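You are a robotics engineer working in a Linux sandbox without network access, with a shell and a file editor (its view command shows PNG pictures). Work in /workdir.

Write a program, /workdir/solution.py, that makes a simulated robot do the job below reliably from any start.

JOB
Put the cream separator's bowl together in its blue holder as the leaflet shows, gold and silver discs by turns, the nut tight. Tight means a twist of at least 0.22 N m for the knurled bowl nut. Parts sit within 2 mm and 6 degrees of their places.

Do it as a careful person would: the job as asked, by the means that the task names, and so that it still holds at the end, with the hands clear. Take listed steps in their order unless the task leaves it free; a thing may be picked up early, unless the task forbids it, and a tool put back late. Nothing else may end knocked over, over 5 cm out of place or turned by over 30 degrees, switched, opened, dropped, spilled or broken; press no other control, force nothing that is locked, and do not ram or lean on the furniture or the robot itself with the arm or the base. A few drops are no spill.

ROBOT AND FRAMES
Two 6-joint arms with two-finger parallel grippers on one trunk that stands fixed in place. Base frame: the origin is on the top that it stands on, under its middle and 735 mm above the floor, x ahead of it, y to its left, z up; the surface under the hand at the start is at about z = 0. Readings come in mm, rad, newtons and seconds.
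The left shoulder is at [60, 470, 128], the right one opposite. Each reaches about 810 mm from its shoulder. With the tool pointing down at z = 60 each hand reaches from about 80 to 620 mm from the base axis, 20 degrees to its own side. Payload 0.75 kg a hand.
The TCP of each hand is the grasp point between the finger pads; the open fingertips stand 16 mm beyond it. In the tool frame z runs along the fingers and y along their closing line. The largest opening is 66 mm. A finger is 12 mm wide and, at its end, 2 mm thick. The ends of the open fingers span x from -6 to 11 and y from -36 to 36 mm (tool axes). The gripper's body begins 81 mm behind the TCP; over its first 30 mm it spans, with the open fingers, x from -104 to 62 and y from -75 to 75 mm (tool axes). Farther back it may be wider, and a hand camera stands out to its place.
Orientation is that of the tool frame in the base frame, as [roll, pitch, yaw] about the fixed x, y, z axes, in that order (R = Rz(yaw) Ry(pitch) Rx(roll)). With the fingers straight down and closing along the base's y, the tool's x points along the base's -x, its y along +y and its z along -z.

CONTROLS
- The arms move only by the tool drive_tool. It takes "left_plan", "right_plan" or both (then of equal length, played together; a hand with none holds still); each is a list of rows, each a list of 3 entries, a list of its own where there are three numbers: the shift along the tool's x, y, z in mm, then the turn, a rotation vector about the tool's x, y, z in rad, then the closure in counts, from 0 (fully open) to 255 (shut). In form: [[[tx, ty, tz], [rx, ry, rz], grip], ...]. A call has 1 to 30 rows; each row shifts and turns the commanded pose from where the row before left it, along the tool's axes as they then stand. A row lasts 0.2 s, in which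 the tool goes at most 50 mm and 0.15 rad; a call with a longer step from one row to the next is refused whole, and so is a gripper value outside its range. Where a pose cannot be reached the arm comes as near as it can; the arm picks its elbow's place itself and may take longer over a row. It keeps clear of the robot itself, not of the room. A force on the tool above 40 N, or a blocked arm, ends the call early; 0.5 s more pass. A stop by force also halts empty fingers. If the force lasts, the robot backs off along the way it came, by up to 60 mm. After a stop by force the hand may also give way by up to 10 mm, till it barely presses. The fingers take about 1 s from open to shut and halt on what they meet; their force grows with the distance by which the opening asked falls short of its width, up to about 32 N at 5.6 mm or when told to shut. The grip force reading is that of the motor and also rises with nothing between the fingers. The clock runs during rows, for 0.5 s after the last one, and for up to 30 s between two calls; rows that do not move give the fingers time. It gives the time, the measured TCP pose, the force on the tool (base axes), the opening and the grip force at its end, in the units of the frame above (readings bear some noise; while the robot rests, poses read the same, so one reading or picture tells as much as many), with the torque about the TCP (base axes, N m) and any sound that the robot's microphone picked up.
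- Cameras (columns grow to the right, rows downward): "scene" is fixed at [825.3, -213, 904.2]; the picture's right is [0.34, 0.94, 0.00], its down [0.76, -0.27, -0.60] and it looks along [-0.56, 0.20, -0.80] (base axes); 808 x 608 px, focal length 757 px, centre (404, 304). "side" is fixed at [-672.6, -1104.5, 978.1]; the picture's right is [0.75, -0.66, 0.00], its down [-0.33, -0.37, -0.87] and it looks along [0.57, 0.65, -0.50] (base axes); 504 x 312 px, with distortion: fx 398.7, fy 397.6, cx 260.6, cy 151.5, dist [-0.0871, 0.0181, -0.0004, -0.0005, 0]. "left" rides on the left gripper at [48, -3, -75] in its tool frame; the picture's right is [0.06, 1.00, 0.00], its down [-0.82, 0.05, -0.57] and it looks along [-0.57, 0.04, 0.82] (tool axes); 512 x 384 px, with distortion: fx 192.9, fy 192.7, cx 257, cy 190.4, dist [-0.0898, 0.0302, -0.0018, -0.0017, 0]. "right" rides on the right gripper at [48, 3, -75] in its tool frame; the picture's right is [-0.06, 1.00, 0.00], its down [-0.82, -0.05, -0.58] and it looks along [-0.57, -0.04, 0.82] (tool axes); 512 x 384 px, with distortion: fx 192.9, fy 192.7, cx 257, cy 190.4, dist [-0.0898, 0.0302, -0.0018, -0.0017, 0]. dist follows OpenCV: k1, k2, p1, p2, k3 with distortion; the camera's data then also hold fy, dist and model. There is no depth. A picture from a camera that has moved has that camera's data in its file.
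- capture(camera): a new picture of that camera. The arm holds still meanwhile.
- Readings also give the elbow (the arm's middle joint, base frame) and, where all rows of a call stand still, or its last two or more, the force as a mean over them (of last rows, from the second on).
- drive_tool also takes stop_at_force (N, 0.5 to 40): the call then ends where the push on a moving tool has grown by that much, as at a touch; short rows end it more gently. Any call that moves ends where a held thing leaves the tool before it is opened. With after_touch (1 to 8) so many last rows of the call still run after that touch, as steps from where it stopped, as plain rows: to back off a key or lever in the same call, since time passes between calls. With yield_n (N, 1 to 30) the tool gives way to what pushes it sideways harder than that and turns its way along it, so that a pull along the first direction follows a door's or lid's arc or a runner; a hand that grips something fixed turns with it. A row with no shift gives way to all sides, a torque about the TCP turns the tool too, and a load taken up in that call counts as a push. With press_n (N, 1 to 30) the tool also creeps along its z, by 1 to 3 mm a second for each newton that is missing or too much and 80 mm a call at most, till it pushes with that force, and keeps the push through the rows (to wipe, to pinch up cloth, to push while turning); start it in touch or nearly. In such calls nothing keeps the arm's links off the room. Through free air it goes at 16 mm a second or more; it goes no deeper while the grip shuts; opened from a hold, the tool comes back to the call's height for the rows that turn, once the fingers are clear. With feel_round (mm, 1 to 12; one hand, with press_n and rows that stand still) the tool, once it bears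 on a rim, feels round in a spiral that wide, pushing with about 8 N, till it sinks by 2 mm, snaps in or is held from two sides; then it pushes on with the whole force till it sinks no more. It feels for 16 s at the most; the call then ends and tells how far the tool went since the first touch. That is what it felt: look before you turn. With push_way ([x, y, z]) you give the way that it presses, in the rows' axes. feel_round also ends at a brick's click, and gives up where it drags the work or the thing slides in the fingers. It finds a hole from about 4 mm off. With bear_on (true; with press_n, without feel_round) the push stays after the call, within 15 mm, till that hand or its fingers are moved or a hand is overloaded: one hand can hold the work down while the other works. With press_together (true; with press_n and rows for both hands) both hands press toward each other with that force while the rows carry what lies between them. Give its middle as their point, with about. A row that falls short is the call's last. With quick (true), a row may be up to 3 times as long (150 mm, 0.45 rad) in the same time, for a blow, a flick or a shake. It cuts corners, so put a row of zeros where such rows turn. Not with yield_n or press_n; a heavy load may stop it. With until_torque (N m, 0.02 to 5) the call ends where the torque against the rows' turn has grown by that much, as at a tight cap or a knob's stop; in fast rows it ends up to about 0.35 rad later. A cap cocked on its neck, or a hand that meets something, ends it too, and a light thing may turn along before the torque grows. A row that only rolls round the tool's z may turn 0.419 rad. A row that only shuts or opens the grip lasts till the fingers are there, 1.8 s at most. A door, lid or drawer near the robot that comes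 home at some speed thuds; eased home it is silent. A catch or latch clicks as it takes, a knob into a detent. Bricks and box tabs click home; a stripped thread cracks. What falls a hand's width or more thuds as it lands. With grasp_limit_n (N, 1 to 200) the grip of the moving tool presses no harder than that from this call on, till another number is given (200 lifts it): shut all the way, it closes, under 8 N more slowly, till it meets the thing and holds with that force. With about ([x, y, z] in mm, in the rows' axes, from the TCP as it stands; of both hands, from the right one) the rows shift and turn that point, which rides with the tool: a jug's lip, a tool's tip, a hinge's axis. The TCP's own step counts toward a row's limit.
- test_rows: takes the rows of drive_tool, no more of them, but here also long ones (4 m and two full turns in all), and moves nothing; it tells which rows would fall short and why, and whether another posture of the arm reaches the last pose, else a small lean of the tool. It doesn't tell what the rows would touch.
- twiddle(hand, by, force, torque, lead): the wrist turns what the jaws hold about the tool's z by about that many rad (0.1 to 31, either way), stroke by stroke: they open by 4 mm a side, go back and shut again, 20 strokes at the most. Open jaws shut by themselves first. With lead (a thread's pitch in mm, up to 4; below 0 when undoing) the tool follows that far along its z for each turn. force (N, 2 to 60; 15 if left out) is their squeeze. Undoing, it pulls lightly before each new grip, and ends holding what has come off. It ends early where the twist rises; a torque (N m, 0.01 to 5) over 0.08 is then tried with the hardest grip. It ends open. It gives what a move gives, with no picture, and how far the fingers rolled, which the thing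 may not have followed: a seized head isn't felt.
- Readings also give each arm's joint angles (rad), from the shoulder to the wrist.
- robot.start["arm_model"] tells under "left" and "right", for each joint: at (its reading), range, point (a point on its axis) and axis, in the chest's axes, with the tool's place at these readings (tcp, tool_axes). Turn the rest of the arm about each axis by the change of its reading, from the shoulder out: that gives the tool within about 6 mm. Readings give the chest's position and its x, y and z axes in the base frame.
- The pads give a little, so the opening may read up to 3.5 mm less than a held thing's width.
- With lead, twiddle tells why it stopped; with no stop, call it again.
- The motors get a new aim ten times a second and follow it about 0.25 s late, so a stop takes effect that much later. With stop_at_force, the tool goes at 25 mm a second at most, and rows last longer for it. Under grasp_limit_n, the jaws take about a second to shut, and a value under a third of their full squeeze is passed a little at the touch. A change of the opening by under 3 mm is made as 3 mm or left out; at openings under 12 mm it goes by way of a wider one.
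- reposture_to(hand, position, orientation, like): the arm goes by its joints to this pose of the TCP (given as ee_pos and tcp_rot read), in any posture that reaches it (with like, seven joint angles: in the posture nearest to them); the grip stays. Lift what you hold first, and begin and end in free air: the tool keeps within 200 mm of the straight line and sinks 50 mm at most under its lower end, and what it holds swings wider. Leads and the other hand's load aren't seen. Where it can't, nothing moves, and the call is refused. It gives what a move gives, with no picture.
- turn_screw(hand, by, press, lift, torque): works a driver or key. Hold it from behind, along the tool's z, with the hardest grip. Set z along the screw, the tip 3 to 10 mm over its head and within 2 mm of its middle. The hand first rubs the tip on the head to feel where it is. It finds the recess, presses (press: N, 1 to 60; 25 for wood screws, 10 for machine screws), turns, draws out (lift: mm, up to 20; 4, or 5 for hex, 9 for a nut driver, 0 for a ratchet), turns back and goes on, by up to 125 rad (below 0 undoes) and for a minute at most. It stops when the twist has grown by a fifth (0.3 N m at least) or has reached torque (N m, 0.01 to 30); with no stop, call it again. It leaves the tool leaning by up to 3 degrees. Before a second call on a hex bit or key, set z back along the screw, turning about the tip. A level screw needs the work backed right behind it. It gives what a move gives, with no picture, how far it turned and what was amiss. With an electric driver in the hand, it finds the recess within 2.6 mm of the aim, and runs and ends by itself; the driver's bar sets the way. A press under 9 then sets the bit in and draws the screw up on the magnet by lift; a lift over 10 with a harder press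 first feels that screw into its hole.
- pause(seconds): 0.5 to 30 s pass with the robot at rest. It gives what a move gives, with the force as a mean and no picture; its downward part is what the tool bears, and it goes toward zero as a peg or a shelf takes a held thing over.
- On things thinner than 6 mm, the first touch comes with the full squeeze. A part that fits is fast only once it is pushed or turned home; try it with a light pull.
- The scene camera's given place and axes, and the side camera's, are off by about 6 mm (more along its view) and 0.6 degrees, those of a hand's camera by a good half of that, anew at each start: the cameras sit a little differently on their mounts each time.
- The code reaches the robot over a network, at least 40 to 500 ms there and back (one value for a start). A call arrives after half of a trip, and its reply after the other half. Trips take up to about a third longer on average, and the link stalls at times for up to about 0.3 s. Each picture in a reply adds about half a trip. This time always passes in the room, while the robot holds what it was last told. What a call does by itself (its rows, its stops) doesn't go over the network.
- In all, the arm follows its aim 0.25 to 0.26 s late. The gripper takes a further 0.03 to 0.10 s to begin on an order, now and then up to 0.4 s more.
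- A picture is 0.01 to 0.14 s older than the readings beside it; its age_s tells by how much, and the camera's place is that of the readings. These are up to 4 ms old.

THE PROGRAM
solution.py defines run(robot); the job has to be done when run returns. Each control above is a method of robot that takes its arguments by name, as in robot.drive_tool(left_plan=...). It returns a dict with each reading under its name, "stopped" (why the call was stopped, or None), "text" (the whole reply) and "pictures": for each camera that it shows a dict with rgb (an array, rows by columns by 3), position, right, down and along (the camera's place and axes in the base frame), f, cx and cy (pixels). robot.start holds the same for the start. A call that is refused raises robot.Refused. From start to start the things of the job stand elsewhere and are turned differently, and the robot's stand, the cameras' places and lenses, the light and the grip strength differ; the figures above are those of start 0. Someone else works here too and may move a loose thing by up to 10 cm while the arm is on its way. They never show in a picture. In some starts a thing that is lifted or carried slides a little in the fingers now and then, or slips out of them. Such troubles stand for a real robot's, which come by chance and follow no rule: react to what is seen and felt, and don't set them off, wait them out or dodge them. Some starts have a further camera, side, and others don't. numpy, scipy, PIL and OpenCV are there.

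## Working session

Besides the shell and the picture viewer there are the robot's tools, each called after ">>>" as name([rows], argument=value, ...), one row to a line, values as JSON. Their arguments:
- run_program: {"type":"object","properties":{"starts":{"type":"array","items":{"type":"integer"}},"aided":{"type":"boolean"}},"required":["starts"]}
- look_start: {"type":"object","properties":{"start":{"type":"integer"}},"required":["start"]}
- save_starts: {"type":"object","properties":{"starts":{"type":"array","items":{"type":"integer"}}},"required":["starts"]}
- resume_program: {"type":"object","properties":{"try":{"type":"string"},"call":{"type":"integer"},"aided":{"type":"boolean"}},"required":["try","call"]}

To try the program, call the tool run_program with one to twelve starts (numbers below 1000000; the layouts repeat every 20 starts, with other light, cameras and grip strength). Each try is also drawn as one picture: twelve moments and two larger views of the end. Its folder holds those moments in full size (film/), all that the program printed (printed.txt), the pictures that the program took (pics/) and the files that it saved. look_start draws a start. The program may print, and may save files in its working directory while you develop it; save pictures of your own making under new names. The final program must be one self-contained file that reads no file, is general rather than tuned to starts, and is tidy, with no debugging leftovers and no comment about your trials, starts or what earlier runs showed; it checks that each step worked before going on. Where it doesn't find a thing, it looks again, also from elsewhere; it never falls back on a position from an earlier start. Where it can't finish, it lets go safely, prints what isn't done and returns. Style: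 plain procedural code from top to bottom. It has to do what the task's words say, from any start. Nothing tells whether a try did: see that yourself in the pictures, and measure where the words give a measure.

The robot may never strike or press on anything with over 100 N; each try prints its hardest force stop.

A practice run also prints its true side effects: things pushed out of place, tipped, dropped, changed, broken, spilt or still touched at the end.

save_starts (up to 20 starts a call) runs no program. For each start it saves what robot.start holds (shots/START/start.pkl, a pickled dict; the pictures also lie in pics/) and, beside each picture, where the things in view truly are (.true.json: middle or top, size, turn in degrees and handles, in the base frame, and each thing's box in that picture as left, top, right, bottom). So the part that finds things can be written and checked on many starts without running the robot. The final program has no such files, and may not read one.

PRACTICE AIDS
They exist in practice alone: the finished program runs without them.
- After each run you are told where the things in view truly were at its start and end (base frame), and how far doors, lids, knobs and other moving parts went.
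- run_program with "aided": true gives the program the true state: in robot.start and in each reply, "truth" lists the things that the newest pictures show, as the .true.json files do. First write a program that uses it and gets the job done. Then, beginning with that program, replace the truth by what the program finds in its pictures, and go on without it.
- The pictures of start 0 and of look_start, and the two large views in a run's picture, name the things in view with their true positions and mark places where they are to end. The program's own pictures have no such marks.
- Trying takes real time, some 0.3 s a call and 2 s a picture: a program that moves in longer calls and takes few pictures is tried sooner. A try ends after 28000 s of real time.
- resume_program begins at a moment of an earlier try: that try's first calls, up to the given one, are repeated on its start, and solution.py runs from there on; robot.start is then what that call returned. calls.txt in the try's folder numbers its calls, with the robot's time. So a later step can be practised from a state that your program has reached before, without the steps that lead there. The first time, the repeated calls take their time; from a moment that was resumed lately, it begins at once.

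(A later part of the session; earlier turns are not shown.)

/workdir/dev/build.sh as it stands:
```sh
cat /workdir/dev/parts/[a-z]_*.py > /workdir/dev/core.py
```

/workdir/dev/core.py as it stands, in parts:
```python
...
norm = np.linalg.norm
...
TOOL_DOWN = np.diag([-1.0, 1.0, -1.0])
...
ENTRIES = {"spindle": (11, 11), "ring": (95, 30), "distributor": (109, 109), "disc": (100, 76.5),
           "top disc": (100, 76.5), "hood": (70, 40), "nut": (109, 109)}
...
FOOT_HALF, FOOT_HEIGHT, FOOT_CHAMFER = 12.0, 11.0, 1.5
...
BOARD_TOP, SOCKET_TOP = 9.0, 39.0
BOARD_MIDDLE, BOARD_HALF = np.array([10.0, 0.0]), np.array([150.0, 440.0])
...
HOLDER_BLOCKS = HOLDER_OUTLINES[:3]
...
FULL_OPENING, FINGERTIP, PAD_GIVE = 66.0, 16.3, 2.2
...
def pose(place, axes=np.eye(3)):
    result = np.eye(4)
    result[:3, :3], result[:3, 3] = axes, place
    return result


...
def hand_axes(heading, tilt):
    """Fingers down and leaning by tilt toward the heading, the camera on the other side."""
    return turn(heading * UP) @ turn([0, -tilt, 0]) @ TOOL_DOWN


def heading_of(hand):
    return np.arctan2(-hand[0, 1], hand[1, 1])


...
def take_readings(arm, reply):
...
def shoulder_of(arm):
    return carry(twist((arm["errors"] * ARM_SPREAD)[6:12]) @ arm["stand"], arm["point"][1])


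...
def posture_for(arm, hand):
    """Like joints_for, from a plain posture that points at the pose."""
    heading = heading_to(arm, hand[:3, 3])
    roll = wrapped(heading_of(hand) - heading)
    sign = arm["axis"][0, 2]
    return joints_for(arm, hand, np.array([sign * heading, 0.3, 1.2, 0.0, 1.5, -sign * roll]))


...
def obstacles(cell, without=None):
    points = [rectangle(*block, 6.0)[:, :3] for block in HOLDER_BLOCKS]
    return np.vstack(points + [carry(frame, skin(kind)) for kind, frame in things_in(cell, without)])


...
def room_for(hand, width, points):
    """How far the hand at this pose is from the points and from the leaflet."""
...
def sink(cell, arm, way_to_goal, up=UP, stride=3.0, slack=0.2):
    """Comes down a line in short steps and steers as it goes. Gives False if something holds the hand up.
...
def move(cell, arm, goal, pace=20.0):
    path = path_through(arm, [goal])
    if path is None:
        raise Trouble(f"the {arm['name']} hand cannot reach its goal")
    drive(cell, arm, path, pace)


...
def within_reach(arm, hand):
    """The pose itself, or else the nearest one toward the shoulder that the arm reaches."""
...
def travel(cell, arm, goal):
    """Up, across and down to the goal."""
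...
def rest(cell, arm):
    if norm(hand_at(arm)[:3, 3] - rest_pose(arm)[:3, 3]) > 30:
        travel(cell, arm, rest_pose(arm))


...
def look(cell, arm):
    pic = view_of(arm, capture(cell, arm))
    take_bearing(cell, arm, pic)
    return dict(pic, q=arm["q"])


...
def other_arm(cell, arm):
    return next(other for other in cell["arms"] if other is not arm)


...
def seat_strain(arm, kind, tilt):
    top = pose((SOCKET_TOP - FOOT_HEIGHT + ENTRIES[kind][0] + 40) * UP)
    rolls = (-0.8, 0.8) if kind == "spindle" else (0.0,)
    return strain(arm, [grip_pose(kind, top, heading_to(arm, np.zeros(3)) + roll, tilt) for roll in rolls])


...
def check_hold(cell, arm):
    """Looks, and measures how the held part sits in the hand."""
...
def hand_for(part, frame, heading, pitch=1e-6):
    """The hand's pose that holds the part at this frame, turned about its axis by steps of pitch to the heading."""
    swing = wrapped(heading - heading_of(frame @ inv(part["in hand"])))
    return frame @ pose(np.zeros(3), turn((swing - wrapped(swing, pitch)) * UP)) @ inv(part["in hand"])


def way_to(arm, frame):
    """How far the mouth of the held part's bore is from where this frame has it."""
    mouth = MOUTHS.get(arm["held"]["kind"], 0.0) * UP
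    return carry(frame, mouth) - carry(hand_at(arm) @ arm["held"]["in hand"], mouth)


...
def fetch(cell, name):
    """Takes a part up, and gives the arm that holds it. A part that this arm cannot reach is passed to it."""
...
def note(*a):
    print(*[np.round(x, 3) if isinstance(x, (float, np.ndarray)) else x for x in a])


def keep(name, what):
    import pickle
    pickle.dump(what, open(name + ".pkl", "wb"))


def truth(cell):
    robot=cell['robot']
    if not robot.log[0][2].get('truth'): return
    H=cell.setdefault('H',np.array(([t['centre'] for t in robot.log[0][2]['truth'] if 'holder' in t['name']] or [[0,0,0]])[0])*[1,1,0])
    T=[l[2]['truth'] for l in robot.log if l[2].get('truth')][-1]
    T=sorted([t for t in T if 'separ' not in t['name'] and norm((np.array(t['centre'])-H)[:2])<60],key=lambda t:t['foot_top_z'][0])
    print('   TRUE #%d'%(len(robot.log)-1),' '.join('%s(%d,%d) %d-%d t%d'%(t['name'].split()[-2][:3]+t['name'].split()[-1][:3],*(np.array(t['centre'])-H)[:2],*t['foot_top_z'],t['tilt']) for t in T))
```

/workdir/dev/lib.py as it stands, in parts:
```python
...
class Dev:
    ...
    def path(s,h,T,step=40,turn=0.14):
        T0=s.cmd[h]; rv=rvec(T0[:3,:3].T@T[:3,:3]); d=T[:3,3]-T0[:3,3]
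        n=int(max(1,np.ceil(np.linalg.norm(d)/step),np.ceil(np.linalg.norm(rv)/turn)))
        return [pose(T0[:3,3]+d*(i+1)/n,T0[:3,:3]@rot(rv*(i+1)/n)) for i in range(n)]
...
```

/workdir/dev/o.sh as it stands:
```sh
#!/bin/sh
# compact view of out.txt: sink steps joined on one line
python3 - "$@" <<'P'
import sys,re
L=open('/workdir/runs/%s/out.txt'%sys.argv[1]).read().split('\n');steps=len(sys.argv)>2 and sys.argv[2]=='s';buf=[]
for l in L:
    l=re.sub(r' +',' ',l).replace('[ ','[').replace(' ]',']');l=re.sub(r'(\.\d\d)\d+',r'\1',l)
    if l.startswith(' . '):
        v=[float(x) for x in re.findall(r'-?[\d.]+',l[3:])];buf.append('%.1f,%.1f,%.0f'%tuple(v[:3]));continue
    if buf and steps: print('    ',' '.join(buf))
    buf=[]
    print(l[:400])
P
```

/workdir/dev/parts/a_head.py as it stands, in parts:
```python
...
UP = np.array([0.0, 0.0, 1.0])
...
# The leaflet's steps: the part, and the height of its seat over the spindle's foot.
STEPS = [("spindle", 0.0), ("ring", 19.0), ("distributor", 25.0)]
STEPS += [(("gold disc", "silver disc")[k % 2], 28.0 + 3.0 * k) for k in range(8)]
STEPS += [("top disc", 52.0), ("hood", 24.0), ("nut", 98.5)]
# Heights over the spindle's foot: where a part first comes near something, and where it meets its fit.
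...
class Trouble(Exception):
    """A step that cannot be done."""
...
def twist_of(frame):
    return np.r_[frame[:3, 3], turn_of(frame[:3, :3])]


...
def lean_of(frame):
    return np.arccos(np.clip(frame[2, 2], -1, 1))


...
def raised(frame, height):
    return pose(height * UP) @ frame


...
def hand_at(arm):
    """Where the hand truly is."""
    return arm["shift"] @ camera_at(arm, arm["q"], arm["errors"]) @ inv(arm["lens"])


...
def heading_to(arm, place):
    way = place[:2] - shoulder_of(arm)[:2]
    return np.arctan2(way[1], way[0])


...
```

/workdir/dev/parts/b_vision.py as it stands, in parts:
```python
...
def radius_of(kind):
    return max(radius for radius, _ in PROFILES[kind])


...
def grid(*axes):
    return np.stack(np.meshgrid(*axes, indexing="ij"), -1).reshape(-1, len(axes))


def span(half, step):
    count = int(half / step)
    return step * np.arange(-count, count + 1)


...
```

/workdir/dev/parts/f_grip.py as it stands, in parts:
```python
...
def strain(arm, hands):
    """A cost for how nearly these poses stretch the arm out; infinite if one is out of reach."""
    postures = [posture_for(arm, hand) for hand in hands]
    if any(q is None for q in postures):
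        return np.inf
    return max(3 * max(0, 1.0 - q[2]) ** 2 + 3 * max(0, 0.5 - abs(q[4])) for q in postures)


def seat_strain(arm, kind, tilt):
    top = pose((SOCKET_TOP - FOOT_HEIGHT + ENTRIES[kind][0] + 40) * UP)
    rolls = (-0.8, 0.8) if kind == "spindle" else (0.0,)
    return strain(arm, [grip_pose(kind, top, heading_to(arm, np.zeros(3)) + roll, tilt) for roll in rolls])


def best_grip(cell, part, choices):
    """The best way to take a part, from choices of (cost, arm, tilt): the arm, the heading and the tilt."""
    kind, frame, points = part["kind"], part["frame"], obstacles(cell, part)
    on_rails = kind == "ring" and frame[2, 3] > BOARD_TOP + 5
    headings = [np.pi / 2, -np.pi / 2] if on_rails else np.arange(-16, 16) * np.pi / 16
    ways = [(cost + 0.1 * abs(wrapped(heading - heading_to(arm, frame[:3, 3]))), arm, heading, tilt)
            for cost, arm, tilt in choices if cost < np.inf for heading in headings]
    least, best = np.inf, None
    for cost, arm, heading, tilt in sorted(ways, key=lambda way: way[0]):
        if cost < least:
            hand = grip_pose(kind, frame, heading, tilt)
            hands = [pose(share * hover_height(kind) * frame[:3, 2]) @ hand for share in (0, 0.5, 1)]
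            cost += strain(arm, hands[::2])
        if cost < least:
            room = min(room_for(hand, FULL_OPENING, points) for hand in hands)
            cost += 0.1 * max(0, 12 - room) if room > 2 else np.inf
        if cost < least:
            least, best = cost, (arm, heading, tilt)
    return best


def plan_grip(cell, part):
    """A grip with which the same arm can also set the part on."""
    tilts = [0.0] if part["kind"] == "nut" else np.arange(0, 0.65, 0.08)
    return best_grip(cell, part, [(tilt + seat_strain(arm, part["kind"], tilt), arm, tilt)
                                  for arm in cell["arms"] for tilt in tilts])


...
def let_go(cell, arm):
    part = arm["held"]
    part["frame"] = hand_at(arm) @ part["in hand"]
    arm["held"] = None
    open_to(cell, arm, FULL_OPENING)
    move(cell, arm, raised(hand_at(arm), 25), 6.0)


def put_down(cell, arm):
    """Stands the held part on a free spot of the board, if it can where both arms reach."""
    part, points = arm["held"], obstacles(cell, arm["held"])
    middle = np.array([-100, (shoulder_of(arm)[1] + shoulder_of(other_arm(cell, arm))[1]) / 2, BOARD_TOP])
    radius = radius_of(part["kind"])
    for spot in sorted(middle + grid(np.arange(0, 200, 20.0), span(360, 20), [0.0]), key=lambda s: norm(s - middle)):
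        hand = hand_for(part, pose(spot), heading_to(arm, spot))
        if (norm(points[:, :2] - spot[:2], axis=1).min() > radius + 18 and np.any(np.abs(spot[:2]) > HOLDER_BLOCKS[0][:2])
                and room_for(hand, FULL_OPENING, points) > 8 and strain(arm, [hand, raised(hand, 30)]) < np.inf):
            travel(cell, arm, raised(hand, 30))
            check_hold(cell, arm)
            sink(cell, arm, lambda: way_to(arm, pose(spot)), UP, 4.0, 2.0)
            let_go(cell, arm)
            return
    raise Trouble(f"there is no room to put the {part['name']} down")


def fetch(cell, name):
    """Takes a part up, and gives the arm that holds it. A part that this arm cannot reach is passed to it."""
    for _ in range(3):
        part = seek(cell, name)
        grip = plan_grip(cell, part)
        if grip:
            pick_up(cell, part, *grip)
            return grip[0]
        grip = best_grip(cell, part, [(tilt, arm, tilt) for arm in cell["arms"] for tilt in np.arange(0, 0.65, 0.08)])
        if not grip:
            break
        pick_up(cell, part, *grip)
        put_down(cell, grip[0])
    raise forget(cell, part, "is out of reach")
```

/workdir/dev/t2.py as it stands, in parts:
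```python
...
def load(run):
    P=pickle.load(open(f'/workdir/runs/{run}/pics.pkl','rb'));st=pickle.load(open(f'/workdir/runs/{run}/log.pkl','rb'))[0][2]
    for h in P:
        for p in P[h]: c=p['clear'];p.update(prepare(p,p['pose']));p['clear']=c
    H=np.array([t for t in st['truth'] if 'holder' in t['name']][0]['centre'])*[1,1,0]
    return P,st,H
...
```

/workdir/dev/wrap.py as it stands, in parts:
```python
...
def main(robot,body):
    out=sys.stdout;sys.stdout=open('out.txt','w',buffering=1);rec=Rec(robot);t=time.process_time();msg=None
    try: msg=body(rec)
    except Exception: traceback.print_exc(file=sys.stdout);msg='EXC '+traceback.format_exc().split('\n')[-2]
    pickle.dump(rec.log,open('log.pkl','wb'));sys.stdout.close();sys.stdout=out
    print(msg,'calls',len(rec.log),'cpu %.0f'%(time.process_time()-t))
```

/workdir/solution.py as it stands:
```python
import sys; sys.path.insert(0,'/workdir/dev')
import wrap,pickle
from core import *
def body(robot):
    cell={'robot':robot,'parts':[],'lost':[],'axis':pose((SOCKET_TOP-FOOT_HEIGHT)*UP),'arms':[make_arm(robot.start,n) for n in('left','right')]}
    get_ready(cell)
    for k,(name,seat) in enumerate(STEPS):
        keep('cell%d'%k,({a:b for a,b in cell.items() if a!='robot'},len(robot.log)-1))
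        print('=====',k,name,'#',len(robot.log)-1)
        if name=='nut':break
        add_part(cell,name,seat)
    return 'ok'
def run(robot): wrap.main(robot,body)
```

View /workdir/start0/pics/000_scene.png

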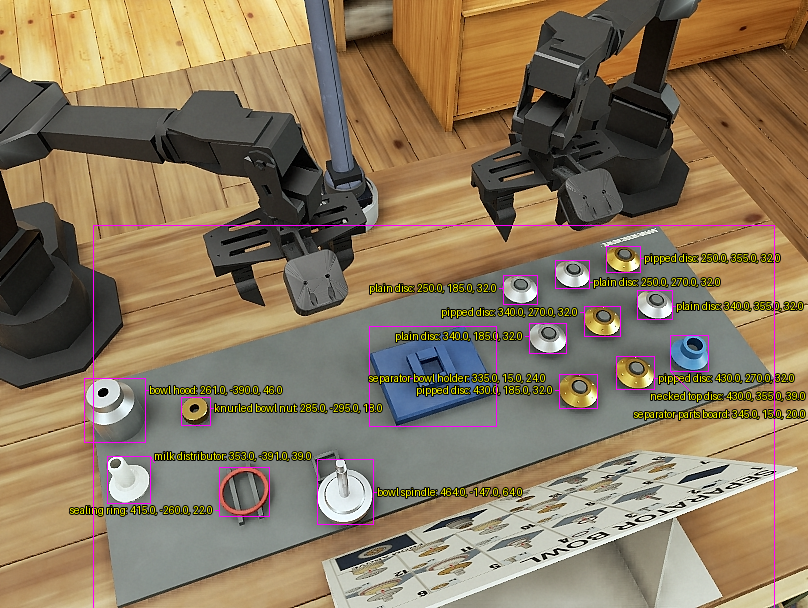

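```bash
cd /workdir; python3 - <<'P'
import re
p='dev/parts/a_head.py';s=open(p).read()
s=s.replace('''STEPS = [("spindle", 0.0), ("ring", 19.0), ("distributor", 25.0)]
STEPS += [(("gold disc", "silver disc")[k % 2], 28.0 + 3.0 * k) for k in range(8)]
STEPS += [("top disc", 52.0), ("hood", 24.0), ("nut", 98.5)]''','''STEPS = [("spindle", 0.0), ("ring", 19.0), ("distributor", 24.7)]
STEPS += [(("gold disc", "silver disc")[k % 2], 30.2 + 4.47 * k) for k in range(8)]
STEPS += [("top disc", 66.0), ("hood", 23.8), ("nut", 98.5)]''')
open(p,'w').write(s)
P
sh dev/build.sh
cat > dev/nut1.py <<'P'
import sys; sys.path.insert(0,'/workdir/dev')
import wrap,pickle
from core import *
def body(robot):
    cell,n=pickle.load(open('/workdir/runs/016_start0/cell13.pkl','rb')); cell['robot']=robot
    cell['H']=np.array([335,15,0.])
    seated=[p for p in cell['parts'] if p['seated']]
    arm=fetch(cell,'nut');part=arm['held'];axis=cell['axis']
    heading=heading_to(arm,axis[:3,3])
    def down_to(height, stride, slack):
        through = sink(cell, arm, lambda: way_to(arm, raised(axis, height)), UP, stride, slack)
        note("  down", height, through, way_to(arm, raised(axis, height)), lean_of(hand_at(arm) @ part["in hand"]))
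        return through
    rest(cell, other_arm(cell, arm))
    travel(cell, arm, within_reach(arm, hand_for(part, raised(axis, 109 + 40), heading)))
    check_hold(cell, arm)
    move(cell, arm, hand_for(part, raised(axis, 109 + 22), heading), 6.0)
    check_hold(cell, arm)
    down_to(118, 6.0, 0.3)
    check_hold(cell, arm)
    note('in hand',twist_of(part['in hand']))
    down_to(110, 2.0, 0.2)
    down_to(104, 2.0, 0.5)
    check_hold(cell, arm); truth(cell)
    keep('cellA',({a:b for a,b in cell.items() if a!='robot'},len(robot.log)-1))
    print('#',len(robot.log)-1)
    return 'ok'
def run(robot): wrap.main(robot,body)
P
cp dev/nut1.py solution.py; tail -3 runs/016_start0/calls.txt
```

```text
666 981.5 s drive_tool
667 984.1 s drive_tool
668 984.1 s capture
```

>>> resume_program(try="016_start0", call=668, aided=true)

```text
start 0: the program ran to its end; ended at 1106 s after 77 calls; force stops 0; side effects: none; picture: runs/017_start0/film.png
truly, at the start (base frame, mm): bowl spindle middle [464.0, -147.0, 64.0], turned 66.0 degrees; sealing ring middle [415.0, -260.0, 22.0], turned -90.0 degrees; milk distributor middle [353.0, -391.0, 39.0], turned -34.0 degrees; pipped disc middle [340.0, 270.0, 32.0], turned -90.0 degrees; plain disc middle [250.0, 185.0, 32.0], turned -90.0 degrees; pipped disc middle [250.0, 355.0, 32.0], turned -90.0 degrees; plain disc middle [340.0, 185.0, 32.0], turned -90.0 degrees; pipped disc middle [430.0, 270.0, 32.0], turned -90.0 degrees; plain disc middle [340.0, 355.0, 32.0], turned -90.0 degrees; pipped disc middle [430.0, 185.0, 32.0], turned -90.0 degrees; plain disc middle [250.0, 270.0, 32.0], turned -90.0 degrees; necked top disc middle [430.0, 355.0, 39.0], turned -90.0 degrees; bowl hood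 middle [261.0, -390.0, 46.0], turned 38.0 degrees; knurled bowl nut middle [285.0, -295.0, 18.0], turned -90.0 degrees; separator bowl holder middle [335.0, 15.0, 24.0], turned -90.0 degrees; separator parts board middle [345.0, 15.0, 20.0], turned -90.0 degrees
truly, at the end (base frame, mm): bowl spindle middle [335.0, 15.0, 83.0], turned 90.0 degrees; sealing ring middle [335.0, 14.0, 50.0], turned -121.0 degrees; milk distributor middle [335.0, 15.0, 83.0], turned 15.0 degrees; pipped disc middle [335.0, 14.0, 73.0], turned -112.0 degrees; plain disc middle [335.0, 15.0, 77.0], turned -96.0 degrees; pipped disc middle [334.0, 15.0, 91.0], turned -112.0 degrees; plain disc middle [335.0, 14.0, 68.0], turned -108.0 degrees; pipped disc middle [335.0, 14.0, 82.0], turned -126.0 degrees; plain disc middle [334.0, 15.0, 95.0], turned -127.0 degrees; pipped disc middle [335.0, 15.0, 64.0], turned -115.0 degrees; plain disc middle [334.0, 14.0, 86.0], turned -102.0 degrees; necked top disc middle [334.0, 15.0, 107.0], turned -136.0 degrees; bowl hood middle [334.0, 14.0, 89.0], turned 75.0 degrees; knurled bowl nut middle [235.0, -101.0, 18.0], turned -64.0 degrees; separator bowl holder middle [335.0, 15.0, 24.0], turned -90.0 degrees; separator parts board middle [345.0, 15.0, 20.0], turned -90.0 degrees
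EXC core.Trouble: the nut is out of reach calls 78 cpu 3
```

```bash
cd /workdir; sh dev/o.sh 017_start0 | grep -v shake
```

```text
pick nut right 0.58 0.0 [-50.49 -310.35 9.33] 0.0
 at [0.13 0.06 -0.34]
pick nut right 1.17 0.0 [-98.36 -115.95 9.51] 0.0
 at [0.07 -0.43 0.48]
pick nut right 1.17 0.0 [-100.3 -116.62 9.81] 0.0
 at [0.49 -0.19 -0.68]
Traceback (most recent call last):
 File "/workdir/dev/wrap.py", line 26, in main
 try: msg=body(rec)
 ~~~~^^^^^
 File "solution.py", line 8, in body
 arm=fetch(cell,'nut');part=arm['held'];axis=cell['axis']
 File "/workdir/dev/core.py", line 1220, in fetch
 raise forget(cell, part, "is out of reach")
core.Trouble: the nut is out of reach
```

```bash
cd /workdir; cat > /tmp/a.py <<'P'
import sys,pickle; sys.path.insert(0,'/workdir/dev')
from core import *
np.set_printoptions(precision=2,suppress=True,linewidth=200)
cell,n=pickle.load(open('/workdir/runs/016_start0/cell13.pkl','rb'))
for arm in cell['arms']:
    print(arm['name'],shoulder_of(arm),norm(shoulder_of(arm)[:2]),[ (round(t,2),seat_strain(arm,'nut',t)) for t in (0,0.05,0.1,0.2)])
    for z in (0,60,100,120,140,160,180,200):
        out=[]
        for r in range(440,640,10):
            h=heading_to(arm,np.zeros(3));p=np.r_[shoulder_of(arm)[:2]+r*np.array([np.cos(h),np.sin(h)]),z]
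            q=posture_for(arm,pose(p,hand_axes(h,0)))
            if q is not None: out=(r,q)
        print(z,out)
    print(arm['range'])
P
python3 /tmp/a.py
```

```text
left [-279.58  451.89  128.42] 531.381838221229 [(0, np.float64(0.6051893377900699)), (0.05, np.float64(0.27761548450052775)), (0.1, np.float64(0.10821848239602955)), (0.2, np.float64(3.886038145650489e-05))]
0 (590, array([ 1.01,  1.07,  0.57,  0.04,  1.53, -0.01]))
60 (580, array([ 1.01,  0.97,  0.56,  0.04,  1.63, -0.01]))
100 (570, array([ 1.01,  0.91,  0.56,  0.04,  1.71, -0.01]))
120 (570, array([ 1.01,  0.94,  0.42,  0.04,  1.81, -0.01]))
140 (560, array([ 1.01,  0.87,  0.49,  0.04,  1.81, -0.01]))
160 (550, array([ 1.01,  0.81,  0.53,  0.04,  1.83, -0.01]))
180 (540, array([ 1.01,  0.77,  0.55,  0.04,  1.86, -0.01]))
200 (530, array([ 1.01,  0.73,  0.55,  0.04,  1.89, -0.01]))
[[-3.05  3.05]
 [-1.82  1.22]
 [ 0.03  3.11]
 [-3.05  3.05]
 [-1.83  2.2 ]
 [-3.05  3.05]]
right [-270.43 -485.29  129.64] 555.5576819787849 [(0, inf), (0.05, inf), (0.1, np.float64(0.7207876090431244)), (0.2, np.float64(0.1256276043607335))]
0 (590, array([ 1.07,  1.07,  0.58, -0.02,  1.48,  0.06]))
60 (580, array([ 1.07,  0.97,  0.57, -0.02,  1.59,  0.06]))
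100 (570, array([ 1.07,  0.9 ,  0.56, -0.02,  1.66,  0.06]))
120 (570, array([ 1.07,  0.94,  0.43, -0.02,  1.76,  0.06]))
140 (560, array([ 1.07,  0.87,  0.5 , -0.02,  1.77,  0.06]))
160 (550, array([ 1.07,  0.81,  0.54, -0.02,  1.78,  0.06]))
180 (540, array([ 1.07,  0.76,  0.55, -0.02,  1.81,  0.06]))
200 (530, array([ 1.07,  0.72,  0.56, -0.02,  1.85,  0.06]))
[[-3.05  3.05]
 [-1.82  1.22]
 [ 0.03  3.11]
 [-3.05  3.05]
 [-1.83  2.2 ]
 [-3.05  3.05]]
```

```bash
cd /workdir; python3 - <<'P'
p='dev/parts/f_grip.py';s=open(p).read()
a=s.index('def put_down');b=s.index('def fetch')
s=s[:a]+'''def free_spots(cell, arm):
    """Where the held part can be stood on the board, with the hand's pose there; first between the arms."""
    part, points = arm["held"], obstacles(cell, arm["held"])
    middle = np.array([-115, (shoulder_of(arm)[1] + shoulder_of(other_arm(cell, arm))[1]) / 2, BOARD_TOP])
    radius = radius_of(part["kind"])
    for spot in sorted(middle + grid(np.arange(0, 230, 15.0), span(360, 20), [0.0]), key=lambda s: norm(s - middle)):
        on_board = np.all(np.abs(spot[:2] - BOARD_MIDDLE) < BOARD_HALF - radius - 5)
        beside_holder = np.any(np.abs(spot[:2]) > HOLDER_BLOCKS[0][:2])
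        if on_board and beside_holder and norm(points[:, :2] - spot[:2], axis=1).min() > radius + 18:
            for roll in (0, 0.5, -0.5, 1, -1, 1.5, -1.5):
                hand = hand_for(part, pose(spot), heading_to(arm, spot) + roll)
                hands = [raised(hand, height) for height in (0, 30, 60)]
                if min(room_for(one, FULL_OPENING, points) for one in hands) > 8 and strain(arm, hands) < np.inf:
                    yield spot, hand
                    break


def put_down(cell, arm):
    """Stands the held part on a free spot of the board, if it can where it can be taken up to be set on."""
    part = arm["held"]
    for spot, hand in free_spots(cell, arm):
        if plan_grip(cell, part, pose(spot)):
            travel(cell, arm, raised(hand, 30))
            check_hold(cell, arm)
            sink(cell, arm, lambda: way_to(arm, pose(spot)), UP, 4.0, 2.0)
            let_go(cell, arm)
            return
    raise Trouble(f"there is no room to put the {part['name']} down")


'''+s[b:]
s=s.replace('''def best_grip(cell, part, choices):
    """The best way to take a part, from choices of (cost, arm, tilt): the arm, the heading and the tilt."""
    kind, frame, points = part["kind"], part["frame"], obstacles(cell, part)''','''def best_grip(cell, part, frame, choices):
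    """The best way to take a part at this frame, from choices of (cost, arm, tilt): arm, heading and tilt."""
    kind, points = part["kind"], obstacles(cell, part)''')
s=s.replace('''def plan_grip(cell, part):''','''def plan_grip(cell, part, frame):''')
s=s.replace('''    return best_grip(cell, part, [(tilt + seat_strain(arm, part["kind"], tilt), arm, tilt)
                                  for arm in cell["arms"] for tilt in tilts])''','''    return best_grip(cell, part, frame, [(tilt + seat_strain(arm, part["kind"], tilt), arm, tilt)
                                         for arm in cell["arms"] for tilt in tilts])''')
s=s.replace('grip = plan_grip(cell, part)\n','grip = plan_grip(cell, part, part["frame"])\n')
s=s.replace('''        grip = best_grip(cell, part, [(tilt, arm, tilt) for arm in cell["arms"] for tilt in np.arange(0, 0.65, 0.08)])''','''        choices = [(tilt, arm, tilt) for arm in cell["arms"] for tilt in np.arange(0, 0.65, 0.08)]
        grip = best_grip(cell, part, part["frame"], choices)''')
s=s.replace('''    top = pose((SOCKET_TOP - FOOT_HEIGHT + ENTRIES[kind][0] + 40) * UP)''','''    top = pose((SOCKET_TOP - FOOT_HEIGHT + ENTRIES[kind][0] + (15 if kind == "nut" else 40)) * UP)''')
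open(p,'w').write(s)
P
sh dev/build.sh; cp dev/nut1.py solution.py
```

```text
(no output)
```

>>> resume_program(try="016_start0", call=668, aided=true)

```text
start 0: the program ran to its end; ended at 1076 s after 59 calls; force stops 0; side effects: skim nut is still touched; picture: runs/018_start0/film.png
truly, at the start (base frame, mm): bowl spindle middle [464.0, -147.0, 64.0], turned 66.0 degrees; sealing ring middle [415.0, -260.0, 22.0], turned -90.0 degrees; milk distributor middle [353.0, -391.0, 39.0], turned -34.0 degrees; pipped disc middle [340.0, 270.0, 32.0], turned -90.0 degrees; plain disc middle [250.0, 185.0, 32.0], turned -90.0 degrees; pipped disc middle [250.0, 355.0, 32.0], turned -90.0 degrees; plain disc middle [340.0, 185.0, 32.0], turned -90.0 degrees; pipped disc middle [430.0, 270.0, 32.0], turned -90.0 degrees; plain disc middle [340.0, 355.0, 32.0], turned -90.0 degrees; pipped disc middle [430.0, 185.0, 32.0], turned -90.0 degrees; plain disc middle [250.0, 270.0, 32.0], turned -90.0 degrees; necked top disc middle [430.0, 355.0, 39.0], turned -90.0 degrees; bowl hood middle [261.0, -390.0, 46.0], turned 38.0 degrees; knurled bowl nut middle [285.0, -295.0, 18.0], turned -90.0 degrees; separator bowl holder middle [335.0, 15.0, 24.0], turned -90.0 degrees; separator parts board middle [345.0, 15.0, 20.0], turned -90.0 degrees
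truly, at the end (base frame, mm): bowl spindle middle [335.0, 15.0, 83.0], turned 90.0 degrees; sealing ring middle [335.0, 14.0, 50.0], turned -121.0 degrees; bowl hood middle [335.0, 14.0, 89.0], turned 75.0 degrees; knurled bowl nut middle [335.0, 15.0, 145.0], turned 65.0 degrees; separator bowl holder middle [335.0, 15.0, 24.0], turned -90.0 degrees; separator parts board middle [345.0, 15.0, 20.0], turned -90.0 degrees; separator bowl leaflet middle [620.0, 15.0, 133.0], turned -90.0 degrees
ok calls 60 cpu 3
```

```bash
cd /workdir; sh dev/o.sh 018_start0 s| grep -v shake
```

```text
pick nut right 0.58 0.0 [-50.48 -310.28 9.26] 0.0
     0.7,0.1,-19 -0.1,-0.2,-14 -0.3,-0.0,-10 -1.3,0.7,-6 -0.8,1.3,-2 -0.8,0.6,-0
 at [-0.76 0.62 -0.11]
     0.0,-0.6,-22 -0.0,-0.8,-19 -0.4,-1.4,-15 -0.5,-1.6,-12 -0.6,-1.6,-7 -0.1,-0.5,-3 -0.3,0.1,-1 -0.4,0.1,-1 -0.4,0.1,-1 -0.5,-0.2,-1
pick nut left -2.55 0.0 [-114.75 -16.01 9.27] 0.0
     -1.6,-0.6,-17 -2.0,2.1,-14 -0.4,0.9,-10 0.3,-0.0,-7 0.3,0.4,-3 0.2,0.1,-1 0.6,-0.2,2
 at [0.61 -0.19 1.61]
     -1.5,0.8,0
 down 118 True [-1.46 0.79 0.11] 0.01
in hand [2.04 -0.05 16.38 -0. -3.11 0.]
     0.2,1.2,-6 -0.6,0.5,-4 0.1,-0.7,-2 -0.3,-0.8,-0
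 down 110 True [-0.33 -0.82 -0.31] 0.00
     -0.6,-0.6,-5 -0.6,-0.8,-5 -0.5,-0.7,-5 -0.6,-0.3,-5 -0.6,-0.2,-5 -0.6,-0.3,-5
 down 104 False [-0.63 -0.3 -5.19] 0.01
 TRUE #59 bowspi(0,0) 28-137 t0 searin(0,-1) 47-52 t0 bowhoo(0,-1) 52-127 t0 bownut(0,0) 136-153 t0
# 59
```

```bash
cd /workdir; ls runs runs/018_start0 runs/018_start0/pics; tail -4 runs/018_start0/calls.txt; head -3 runs/018_start0/calls.txt; grep -c . dev/core.py; grep -n "def free_spots" dev/core.py
```

```text
runs:
002_start0
003_start0
003_start18
003_start3
003_start8
004_start17
004_start9
005_start3
006_start6
006_start7
007_start6
008_start0
009_start0
010_start0
011_start0
012_start0
013_start0
014_start0
015_start0
016_start0
017_start0
018_start0

runs/018_start0:
calls.txt
cellA.pkl
film
film.png
log.pkl
out.txt
pics
printed.txt
solution.py

runs/018_start0/pics:
723_right.json
723_right.png
725_right.json
725_right.png
727_right.json
727_right.png
736_right.json
736_right.png
738_right.json
738_right.png
754_left.json
754_left.png
756_left.json
756_left.png
766_left.json
766_left.png
768_left.json
768_left.png
770_left.json
770_left.png
772_left.json
772_left.png
783_left.json
783_left.png
724 1073.3 s drive_tool
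725 1074.6 s drive_tool
726 1075.8 s drive_tool
727 1075.9 s capture
1 1.1 s drive_tool
2 1.2 s capture
3 3.3 s drive_tool
1091
1190:def free_spots(cell, arm):
```

```bash
cd /workdir; cat > dev/nut2.py <<'P'
import sys; sys.path.insert(0,'/workdir/dev')
import wrap,pickle
from core import *
def body(robot):
    cell,n=pickle.load(open('/workdir/runs/018_start0/cellA.pkl','rb')); cell['robot']=robot
    arm=[a for a in cell['arms'] if a['held']][0];part=arm['held'];axis=cell['axis']
    arm['held']=None
    def state():
        pic=look(cell,arm)
        t=[t for t in robot.log[-1][2]['truth'] if 'nut' in t['name']]
        note('hand',hand_at(arm)[:3,3],heading_of(hand_at(arm)),lean_of(hand_at(arm)@pose(np.zeros(3),TOOL_DOWN)),arm['q'],arm['width'],t[0] if t else None)
    state()
    for by in (3,6,6,31):
        r=robot.twiddle(hand=arm['name'],by=by,force=15,torque=0.35,lead=1.5)
        print(r['text'][:600]);print({k:v for k,v in r.items() if k not in('text','pictures','truth') and 'right' not in k})
        take_readings(arm,r);state()
    return 'ok'
def run(robot): wrap.main(robot,body)
P
cp dev/nut2.py solution.py
```

```text
(no output)
```

>>> resume_program(try="018_start0", call=727, aided=true)

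```text
start 0: the program ran to its end; ended at 1117 s after 9 calls; force stops 0; side effects: none; picture: runs/019_start0/film.png
truly, at the start (base frame, mm): bowl spindle middle [464.0, -147.0, 64.0], turned 66.0 degrees; sealing ring middle [415.0, -260.0, 22.0], turned -90.0 degrees; milk distributor middle [353.0, -391.0, 39.0], turned -34.0 degrees; pipped disc middle [340.0, 270.0, 32.0], turned -90.0 degrees; plain disc middle [250.0, 185.0, 32.0], turned -90.0 degrees; pipped disc middle [250.0, 355.0, 32.0], turned -90.0 degrees; plain disc middle [340.0, 185.0, 32.0], turned -90.0 degrees; pipped disc middle [430.0, 270.0, 32.0], turned -90.0 degrees; plain disc middle [340.0, 355.0, 32.0], turned -90.0 degrees; pipped disc middle [430.0, 185.0, 32.0], turned -90.0 degrees; plain disc middle [250.0, 270.0, 32.0], turned -90.0 degrees; necked top disc middle [430.0, 355.0, 39.0], turned -90.0 degrees; bowl hood middle [261.0, -390.0, 46.0], turned 38.0 degrees; knurled bowl nut middle [285.0, -295.0, 18.0], turned -90.0 degrees; separator bowl holder middle [335.0, 15.0, 24.0], turned -90.0 degrees; separator parts board middle [345.0, 15.0, 20.0], turned -90.0 degrees
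truly, at the end (base frame, mm): bowl spindle middle [335.0, 14.0, 83.0], turned 89.0 degrees; sealing ring middle [335.0, 14.0, 50.0], turned -122.0 degrees; bowl hood middle [335.0, 14.0, 89.0], turned 74.0 degrees; knurled bowl nut middle [335.0, 14.0, 144.0], turned -83.0 degrees; separator bowl holder middle [335.0, 15.0, 24.0], turned -90.0 degrees; separator parts board middle [345.0, 15.0, 20.0], turned -90.0 degrees; separator bowl leaflet middle [620.0, 15.0, 133.0], turned -90.0 degrees
ok calls 10 cpu 0
```

```bash
cd /workdir; cat runs/019_start0/out.txt | cut -c1-900
```

```text
hand [  1.11  -0.82 153.46] -1.013 0.042 [ 1.01  0.64  0.88  0.04  1.62 -0.01] 33.3 {'name': 'knurled bowl nut', 'centre': [335.0, 15.0, 145.0], 'size': [34.0, 34.0, 17.0], 'yaw': 65.0, 'tilt': 0, 'foot_top_z': [136.0, 153.0]}
#2 STOPPED the force on the tool changed by as much as was asked; the commanded pose is now the measured one
time_s: 1107.1
left_ee_pos: [332.6, 22.3, 199.0]
left_tcp_rot: [3.101, 0.015, -0.399]
left_ft_force: [-5.3, 6.8, -4.7]
left_moment: [-0.06, -0.09, 0.07]
left_width: 66.0
left_finger_force: 0.1
left_joint angles: [1.009, 0.654, 0.0, 0.686, 0.042, 1.791, -2.524]
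left_elbow: [182.9, 275.9, 330.0]
right_ee_pos: [296.0, -412.4, 221.0]
right_tcp_rot: [3.12, 0.037, -2.946]
right_ft_force: [1.1, 0.4, -0.1]
right_moment: [-0.01, 0.02, -0.07]
right_width: 65.9
right_finger_force: 0.1
right_joint angles: [0.223, -0.408, 0.0, 2.0, 0.019, 1.513, 0.026]
right_elbow: [-3.1, -484.1, 426.9]
chest position: [0.
{'stopped': 'the force on the tool changed by as much as was asked; the commanded pose is now the measured one', 'time_s': 1107.1, 'left_ee_pos': [332.6, 22.3, 199.0], 'left_tcp_rot': [3.101, 0.015, -0.399], 'left_ft_force': [-5.3, 6.8, -4.7], 'left_moment': [-0.06, -0.09, 0.07], 'left_width': 66.0, 'left_finger_force': 0.1, 'left_joint angles': [1.009, 0.654, 0.0, 0.686, 0.042, 1.791, -2.524], 'left_elbow': [182.9, 275.9, 330.0], 'chest position': [0.2, -0.0, 128.0], 'chest axes': [[1.0, 0.0, 0.0], [0.0, 1.0, 0.0], [0.0, 0.0, 1.0]], 'fingers rolled': 2.618, 'strokes': 2}
hand [ -3.02   1.86 199.11] 2.75 0.035 [ 1.01  0.64  0.7   0.04  1.78 -2.53] 66.0 {'name': 'knurled bowl nut', 'centre': [335.0, 14.0, 144.0], 'size': [34.0, 34.0, 17.0], 'yaw': -83.0, 'tilt': 0, 'foot_top_z': [136.0, 153.0]}
#4 STOPPED the jaws are shut, and hold nothing
time_s: 1112.4
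left_ee_pos: [331.7, 22.3, 197.5]
left_tcp_rot: [3.1, 0.019, -0.4]
left_ft_force: [-2.8, 4.3, -4.1]
left_mean force: [-3.36, 4.79, -4.13]
left_moment: [-0.05, -0.08, 0.05]
left_width: 0.0
left_finger_force: 17.9
left_joint angles: [1.007, 0.653, 0.0, 0.695, 0.047, 1.787, -2.524]
left_elbow: [181.8, 276.1, 330.1]
right_ee_pos: [296.0, -412.4, 221.1]
right_tcp_rot: [3.12, 0.037, -2.946]
right_ft_force: [-0.3, 0.3, 0.1]
right_mean force: [0.1, 0.1, 0.1]
right_moment: [0.02, 0.0, -0.02]
right_width: 65.9
right_finger_force: 0.1
right_joint angles: [0.223, -0.408, 0.0, 2.0, 0.019, 1.
{'stopped': 'the jaws are shut, and hold nothing', 'time_s': 1112.4, 'left_ee_pos': [331.7, 22.3, 197.5], 'left_tcp_rot': [3.1, 0.019, -0.4], 'left_ft_force': [-2.8, 4.3, -4.1], 'left_mean force': [-3.36, 4.79, -4.13], 'left_moment': [-0.05, -0.08, 0.05], 'left_width': 0.0, 'left_finger_force': 17.9, 'left_joint angles': [1.007, 0.653, 0.0, 0.695, 0.047, 1.787, -2.524], 'left_elbow': [181.8, 276.1, 330.1], 'chest position': [0.2, -0.0, 128.0], 'chest axes': [[1.0, 0.0, 0.0], [0.0, 1.0, 0.0], [0.0, 0.0, 1.0]], 'fingers rolled': 0.0, 'strokes': 0}
hand [ -3.97   1.77 197.36] 2.749 0.033 [ 1.01  0.64  0.71  0.04  1.78 -2.53] 0.0 {'name': 'knurled bowl nut', 'centre': [335.0, 14.0, 144.0], 'size': [34.0, 34.0, 17.0], 'yaw': -83.0, 'tilt': 0, 'foot_top_z': [136.0, 153.0]}
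#6 STOPPED the jaws are shut, and hold nothing
time_s: 1114.7
left_ee_pos: [331.8, 22.2, 198.0]
left_tcp_rot: [3.098, 0.019, -0.4]
left_ft_force: [-2.4, 3.7, -3.2]
left_mean force: [-2.93, 4.51, -3.81]
left_moment: [-0.02, -0.1, 0.02]
left_width: 0.0
left_finger_force: 17.8
left_joint angles: [1.007, 0.653, 0.0, 0.693, 0.047, 1.787, -2.524]
left_elbow: [181.8, 276.1, 330.1]
right_ee_pos: [296.0, -412.4, 221.1]
right_tcp_rot: [3.12, 0.037, -2.946]
right_ft_force: [-0.1, 0.0, 0.4]
right_mean force: [0.24, 0.08, -0.05]
right_moment: [-0.01, -0.02, -0.05]
right_width: 65.9
right_finger_force: 0.1
right_joint angles: [0.223, -0.408, 0.0, 2.0, 0
{'stopped': 'the jaws are shut, and hold nothing', 'time_s': 1114.7, 'left_ee_pos': [331.8, 22.2, 198.0], 'left_tcp_rot': [3.098, 0.019, -0.4], 'left_ft_force': [-2.4, 3.7, -3.2], 'left_mean force': [-2.93, 4.51, -3.81], 'left_moment': [-0.02, -0.1, 0.02], 'left_width': 0.0, 'left_finger_force': 17.8, 'left_joint angles': [1.007, 0.653, 0.0, 0.693, 0.047, 1.787, -2.524], 'left_elbow': [181.8, 276.1, 330.1], 'chest position': [0.2, -0.0, 128.0], 'chest axes': [[1.0, 0.0, 0.0], [0.0, 1.0, 0.0], [0.0, 0.0, 1.0]], 'fingers rolled': 0.0, 'strokes': 0}
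hand [ -3.85   1.72 197.85] 2.749 0.035 [ 1.01  0.64  0.71  0.04  1.78 -2.53] 0.0 {'name': 'knurled bowl nut', 'centre': [335.0, 14.0, 144.0], 'size': [34.0, 34.0, 17.0], 'yaw': -83.0, 'tilt': 0, 'foot_top_z': [136.0, 153.0]}
#8 STOPPED the jaws are shut, and hold nothing
time_s: 1117.0
left_ee_pos: [331.8, 22.1, 198.3]
left_tcp_rot: [3.098, 0.017, -0.4]
left_ft_force: [-2.1, 3.8, -2.6]
left_mean force: [-2.37, 3.49, -3.43]
left_moment: [-0.07, -0.08, 0.03]
left_width: 0.0
left_finger_force: 18.4
left_joint angles: [1.007, 0.653, 0.0, 0.691, 0.047, 1.787, -2.524]
left_elbow: [181.8, 276.1, 330.1]
right_ee_pos: [296.0, -412.4, 221.1]
right_tcp_rot: [3.12, 0.037, -2.946]
right_ft_force: [0.5, -0.1, -0.1]
right_mean force: [0.3, 0.21, 0.1]
right_moment: [-0.01, -0.03, -0.01]
right_width: 65.9
right_finger_force: 0.0
right_joint angles: [0.223, -0.408, 0.0, 2.0, 0.
{'stopped': 'the jaws are shut, and hold nothing', 'time_s': 1117.0, 'left_ee_pos': [331.8, 22.1, 198.3], 'left_tcp_rot': [3.098, 0.017, -0.4], 'left_ft_force': [-2.1, 3.8, -2.6], 'left_mean force': [-2.37, 3.49, -3.43], 'left_moment': [-0.07, -0.08, 0.03], 'left_width': 0.0, 'left_finger_force': 18.4, 'left_joint angles': [1.007, 0.653, 0.0, 0.691, 0.047, 1.787, -2.524], 'left_elbow': [181.8, 276.1, 330.1], 'chest position': [0.2, -0.0, 128.0], 'chest axes': [[1.0, 0.0, 0.0], [0.0, 1.0, 0.0], [0.0, 0.0, 1.0]], 'fingers rolled': 0.0, 'strokes': 0}
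hand [ -3.78   1.71 198.35] 2.75 0.036 [ 1.01  0.64  0.71  0.04  1.78 -2.53] 0.0 {'name': 'knurled bowl nut', 'centre': [335.0, 14.0, 144.0], 'size': [34.0, 34.0, 17.0], 'yaw': -83.0, 'tilt': 0, 'foot_top_z': [136.0, 153.0]}
```

```bash
cd /workdir; python3 - <<'P'
import pickle
L=pickle.load(open('runs/019_start0/log.pkl','rb'))
print(L[0][2]['time_s'],L[1][2].get('time_s'))
for i in (2,4):
    t=L[i][2]['text'].split('\n')
    print([l[:300] for l in t if not l.startswith(('left_','right_','chest'))])
P
tail -10 runs/019_start0/calls.txt; cat runs/019_start0/printed.txt; ls runs/019_start0/film
```

```text
1075.9 None
['time_s: 1107.1', 'stopped: the force on the tool changed by as much as was asked; the commanded pose is now the measured one', 'fingers rolled: 2.618', 'strokes: 2']
['time_s: 1112.4', 'fingers rolled: 0.0', 'strokes: 0', 'stopped: the jaws are shut, and hold nothing']
727 1075.9 s capture
728 1076.0 s capture
729 1107.1 s twiddle
730 1107.2 s capture
731 1112.4 s twiddle
732 1112.5 s capture
733 1114.7 s twiddle
734 1114.8 s capture
735 1117.0 s twiddle
736 1117.0 s capture
ok calls 10 cpu 0
00_984s.png
01_984s.png
02_1037s.png
03_1037s.png
04_1037s.png
05_1037s.png
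06_1107s.png
07_1107s.png
08_1107s.png
09_1107s.png
10_1117s.png
11_1117s.png
```

View /workdir/runs/019_start0/film.png

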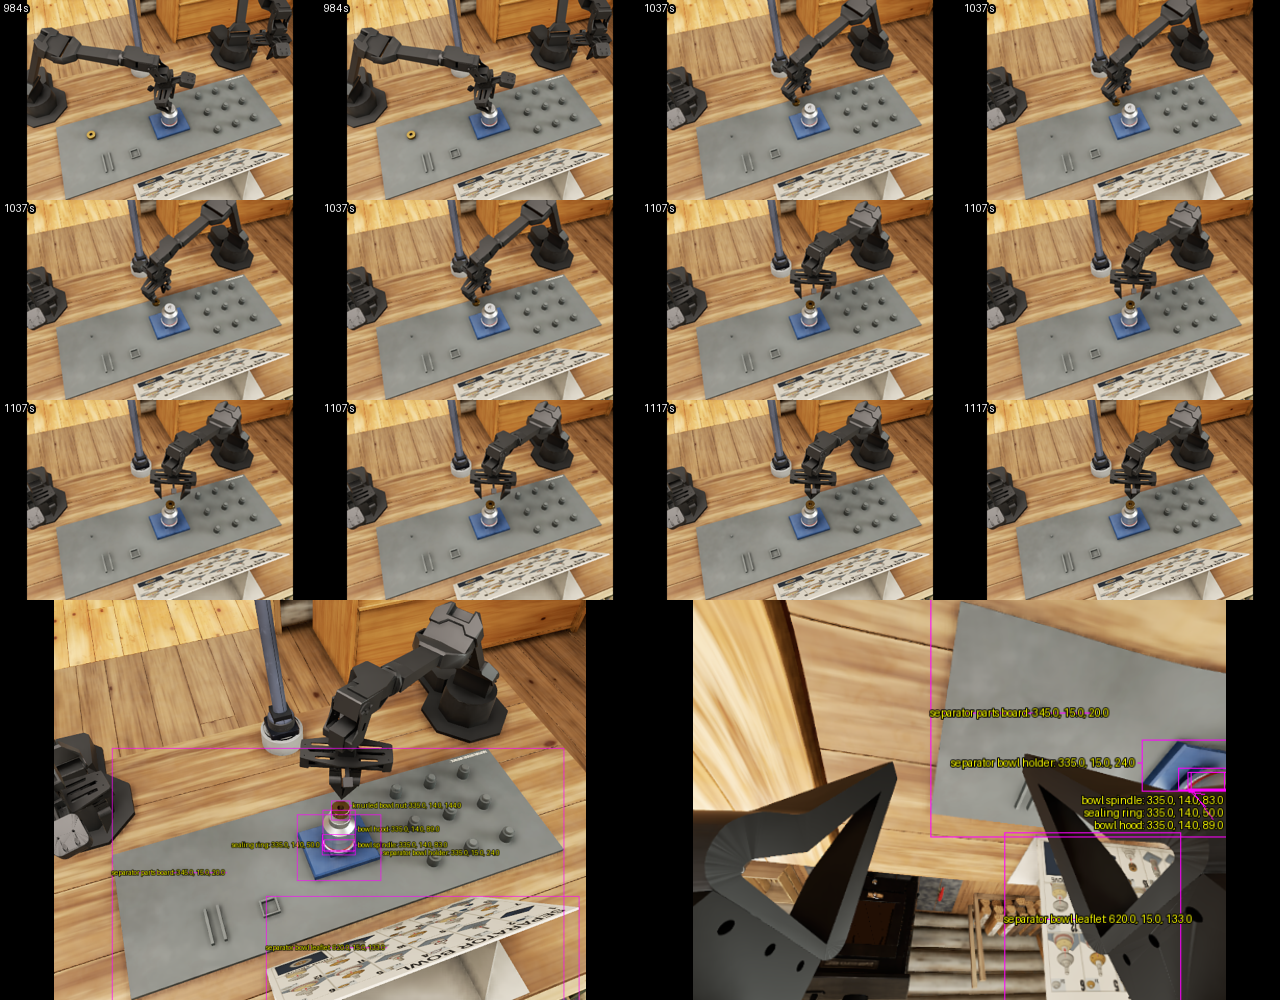

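```bash
cd /workdir; cat > dev/nut2.py <<'P'
import sys; sys.path.insert(0,'/workdir/dev')
import wrap,pickle
from core import *
def body(robot):
    cell,n=pickle.load(open('/workdir/runs/018_start0/cellA.pkl','rb')); cell['robot']=robot
    arm=[a for a in cell['arms'] if a['held']][0];part=arm['held'];axis=cell['axis'];N=arm['name']
    arm['held']=None
    def state(tag,r):
        pic=look(cell,arm)
        t=[t for t in robot.log[-1][2]['truth'] if 'nut' in t['name']];t=t[0] if t else {}
        note(tag,'#%d'%len(robot.log),hand_at(arm)[:3,3],'q6',arm['q'][5],'w',arm['width'],r.get(N+'_ft_force'),r.get(N+'_moment'),r.get('stopped'),t.get('centre'),t.get('yaw'),t.get('tilt'),t.get('foot_top_z'))
    def roll(angle,lead,**o):
        n=int(np.ceil(abs(angle)/0.14));rows=[[[0,0,lead*angle/n/2/np.pi],[0,0,angle/n],arm['grip']]]*n
        r=robot.drive_tool(**{N+'_plan':rows},**o);take_readings(arm,r);return r
    def grip(g):
        arm['grip']=g;r=robot.drive_tool(**{N+'_plan':[[[0,0,0],[0,0,0],g]]*2},grasp_limit_n=200);take_readings(arm,r);return r
    state('0',{})
    for k in range(2): state('turn',roll(1.35,2,until_torque=0.3))
    for s in range(7):
        state('open',grip(70))
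        roll(-2.7,0);state('back',roll(-2.7,0))
        state('shut',grip(255))
        for k in range(2):
            r=roll(2.7,2,until_torque=0.3);state('turn',r)
            if r['stopped']: return 'stopped'
    return 'ok'
def run(robot): wrap.main(robot,body)
P
cp dev/nut2.py solution.py
```

```text
(no output)
```

>>> resume_program(try="018_start0", call=727, aided=true)

```text
start 0: the program ran to its end; ended at 1234 s after 80 calls; force stops 0; side effects: skim nut is still touched; picture: runs/020_start0/film.png
truly, at the start (base frame, mm): bowl spindle middle [464.0, -147.0, 64.0], turned 66.0 degrees; sealing ring middle [415.0, -260.0, 22.0], turned -90.0 degrees; milk distributor middle [353.0, -391.0, 39.0], turned -34.0 degrees; pipped disc middle [340.0, 270.0, 32.0], turned -90.0 degrees; plain disc middle [250.0, 185.0, 32.0], turned -90.0 degrees; pipped disc middle [250.0, 355.0, 32.0], turned -90.0 degrees; plain disc middle [340.0, 185.0, 32.0], turned -90.0 degrees; pipped disc middle [430.0, 270.0, 32.0], turned -90.0 degrees; plain disc middle [340.0, 355.0, 32.0], turned -90.0 degrees; pipped disc middle [430.0, 185.0, 32.0], turned -90.0 degrees; plain disc middle [250.0, 270.0, 32.0], turned -90.0 degrees; necked top disc middle [430.0, 355.0, 39.0], turned -90.0 degrees; bowl hood middle [261.0, -390.0, 46.0], turned 38.0 degrees; knurled bowl nut middle [285.0, -295.0, 18.0], turned -90.0 degrees; separator bowl holder middle [335.0, 15.0, 24.0], turned -90.0 degrees; separator parts board middle [345.0, 15.0, 20.0], turned -90.0 degrees
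truly, at the end (base frame, mm): bowl spindle middle [335.0, 15.0, 83.0], turned 90.0 degrees; sealing ring middle [336.0, 15.0, 50.0], turned -122.0 degrees; bowl hood middle [335.0, 15.0, 89.0], turned 74.0 degrees; knurled bowl nut middle [335.0, 15.0, 135.0], turned 149.0 degrees; separator bowl holder middle [335.0, 15.0, 24.0], turned -90.0 degrees; separator parts board middle [345.0, 15.0, 20.0], turned -90.0 degrees; separator bowl leaflet middle [620.0, 15.0, 133.0], turned -90.0 degrees
stopped calls 81 cpu 2
```

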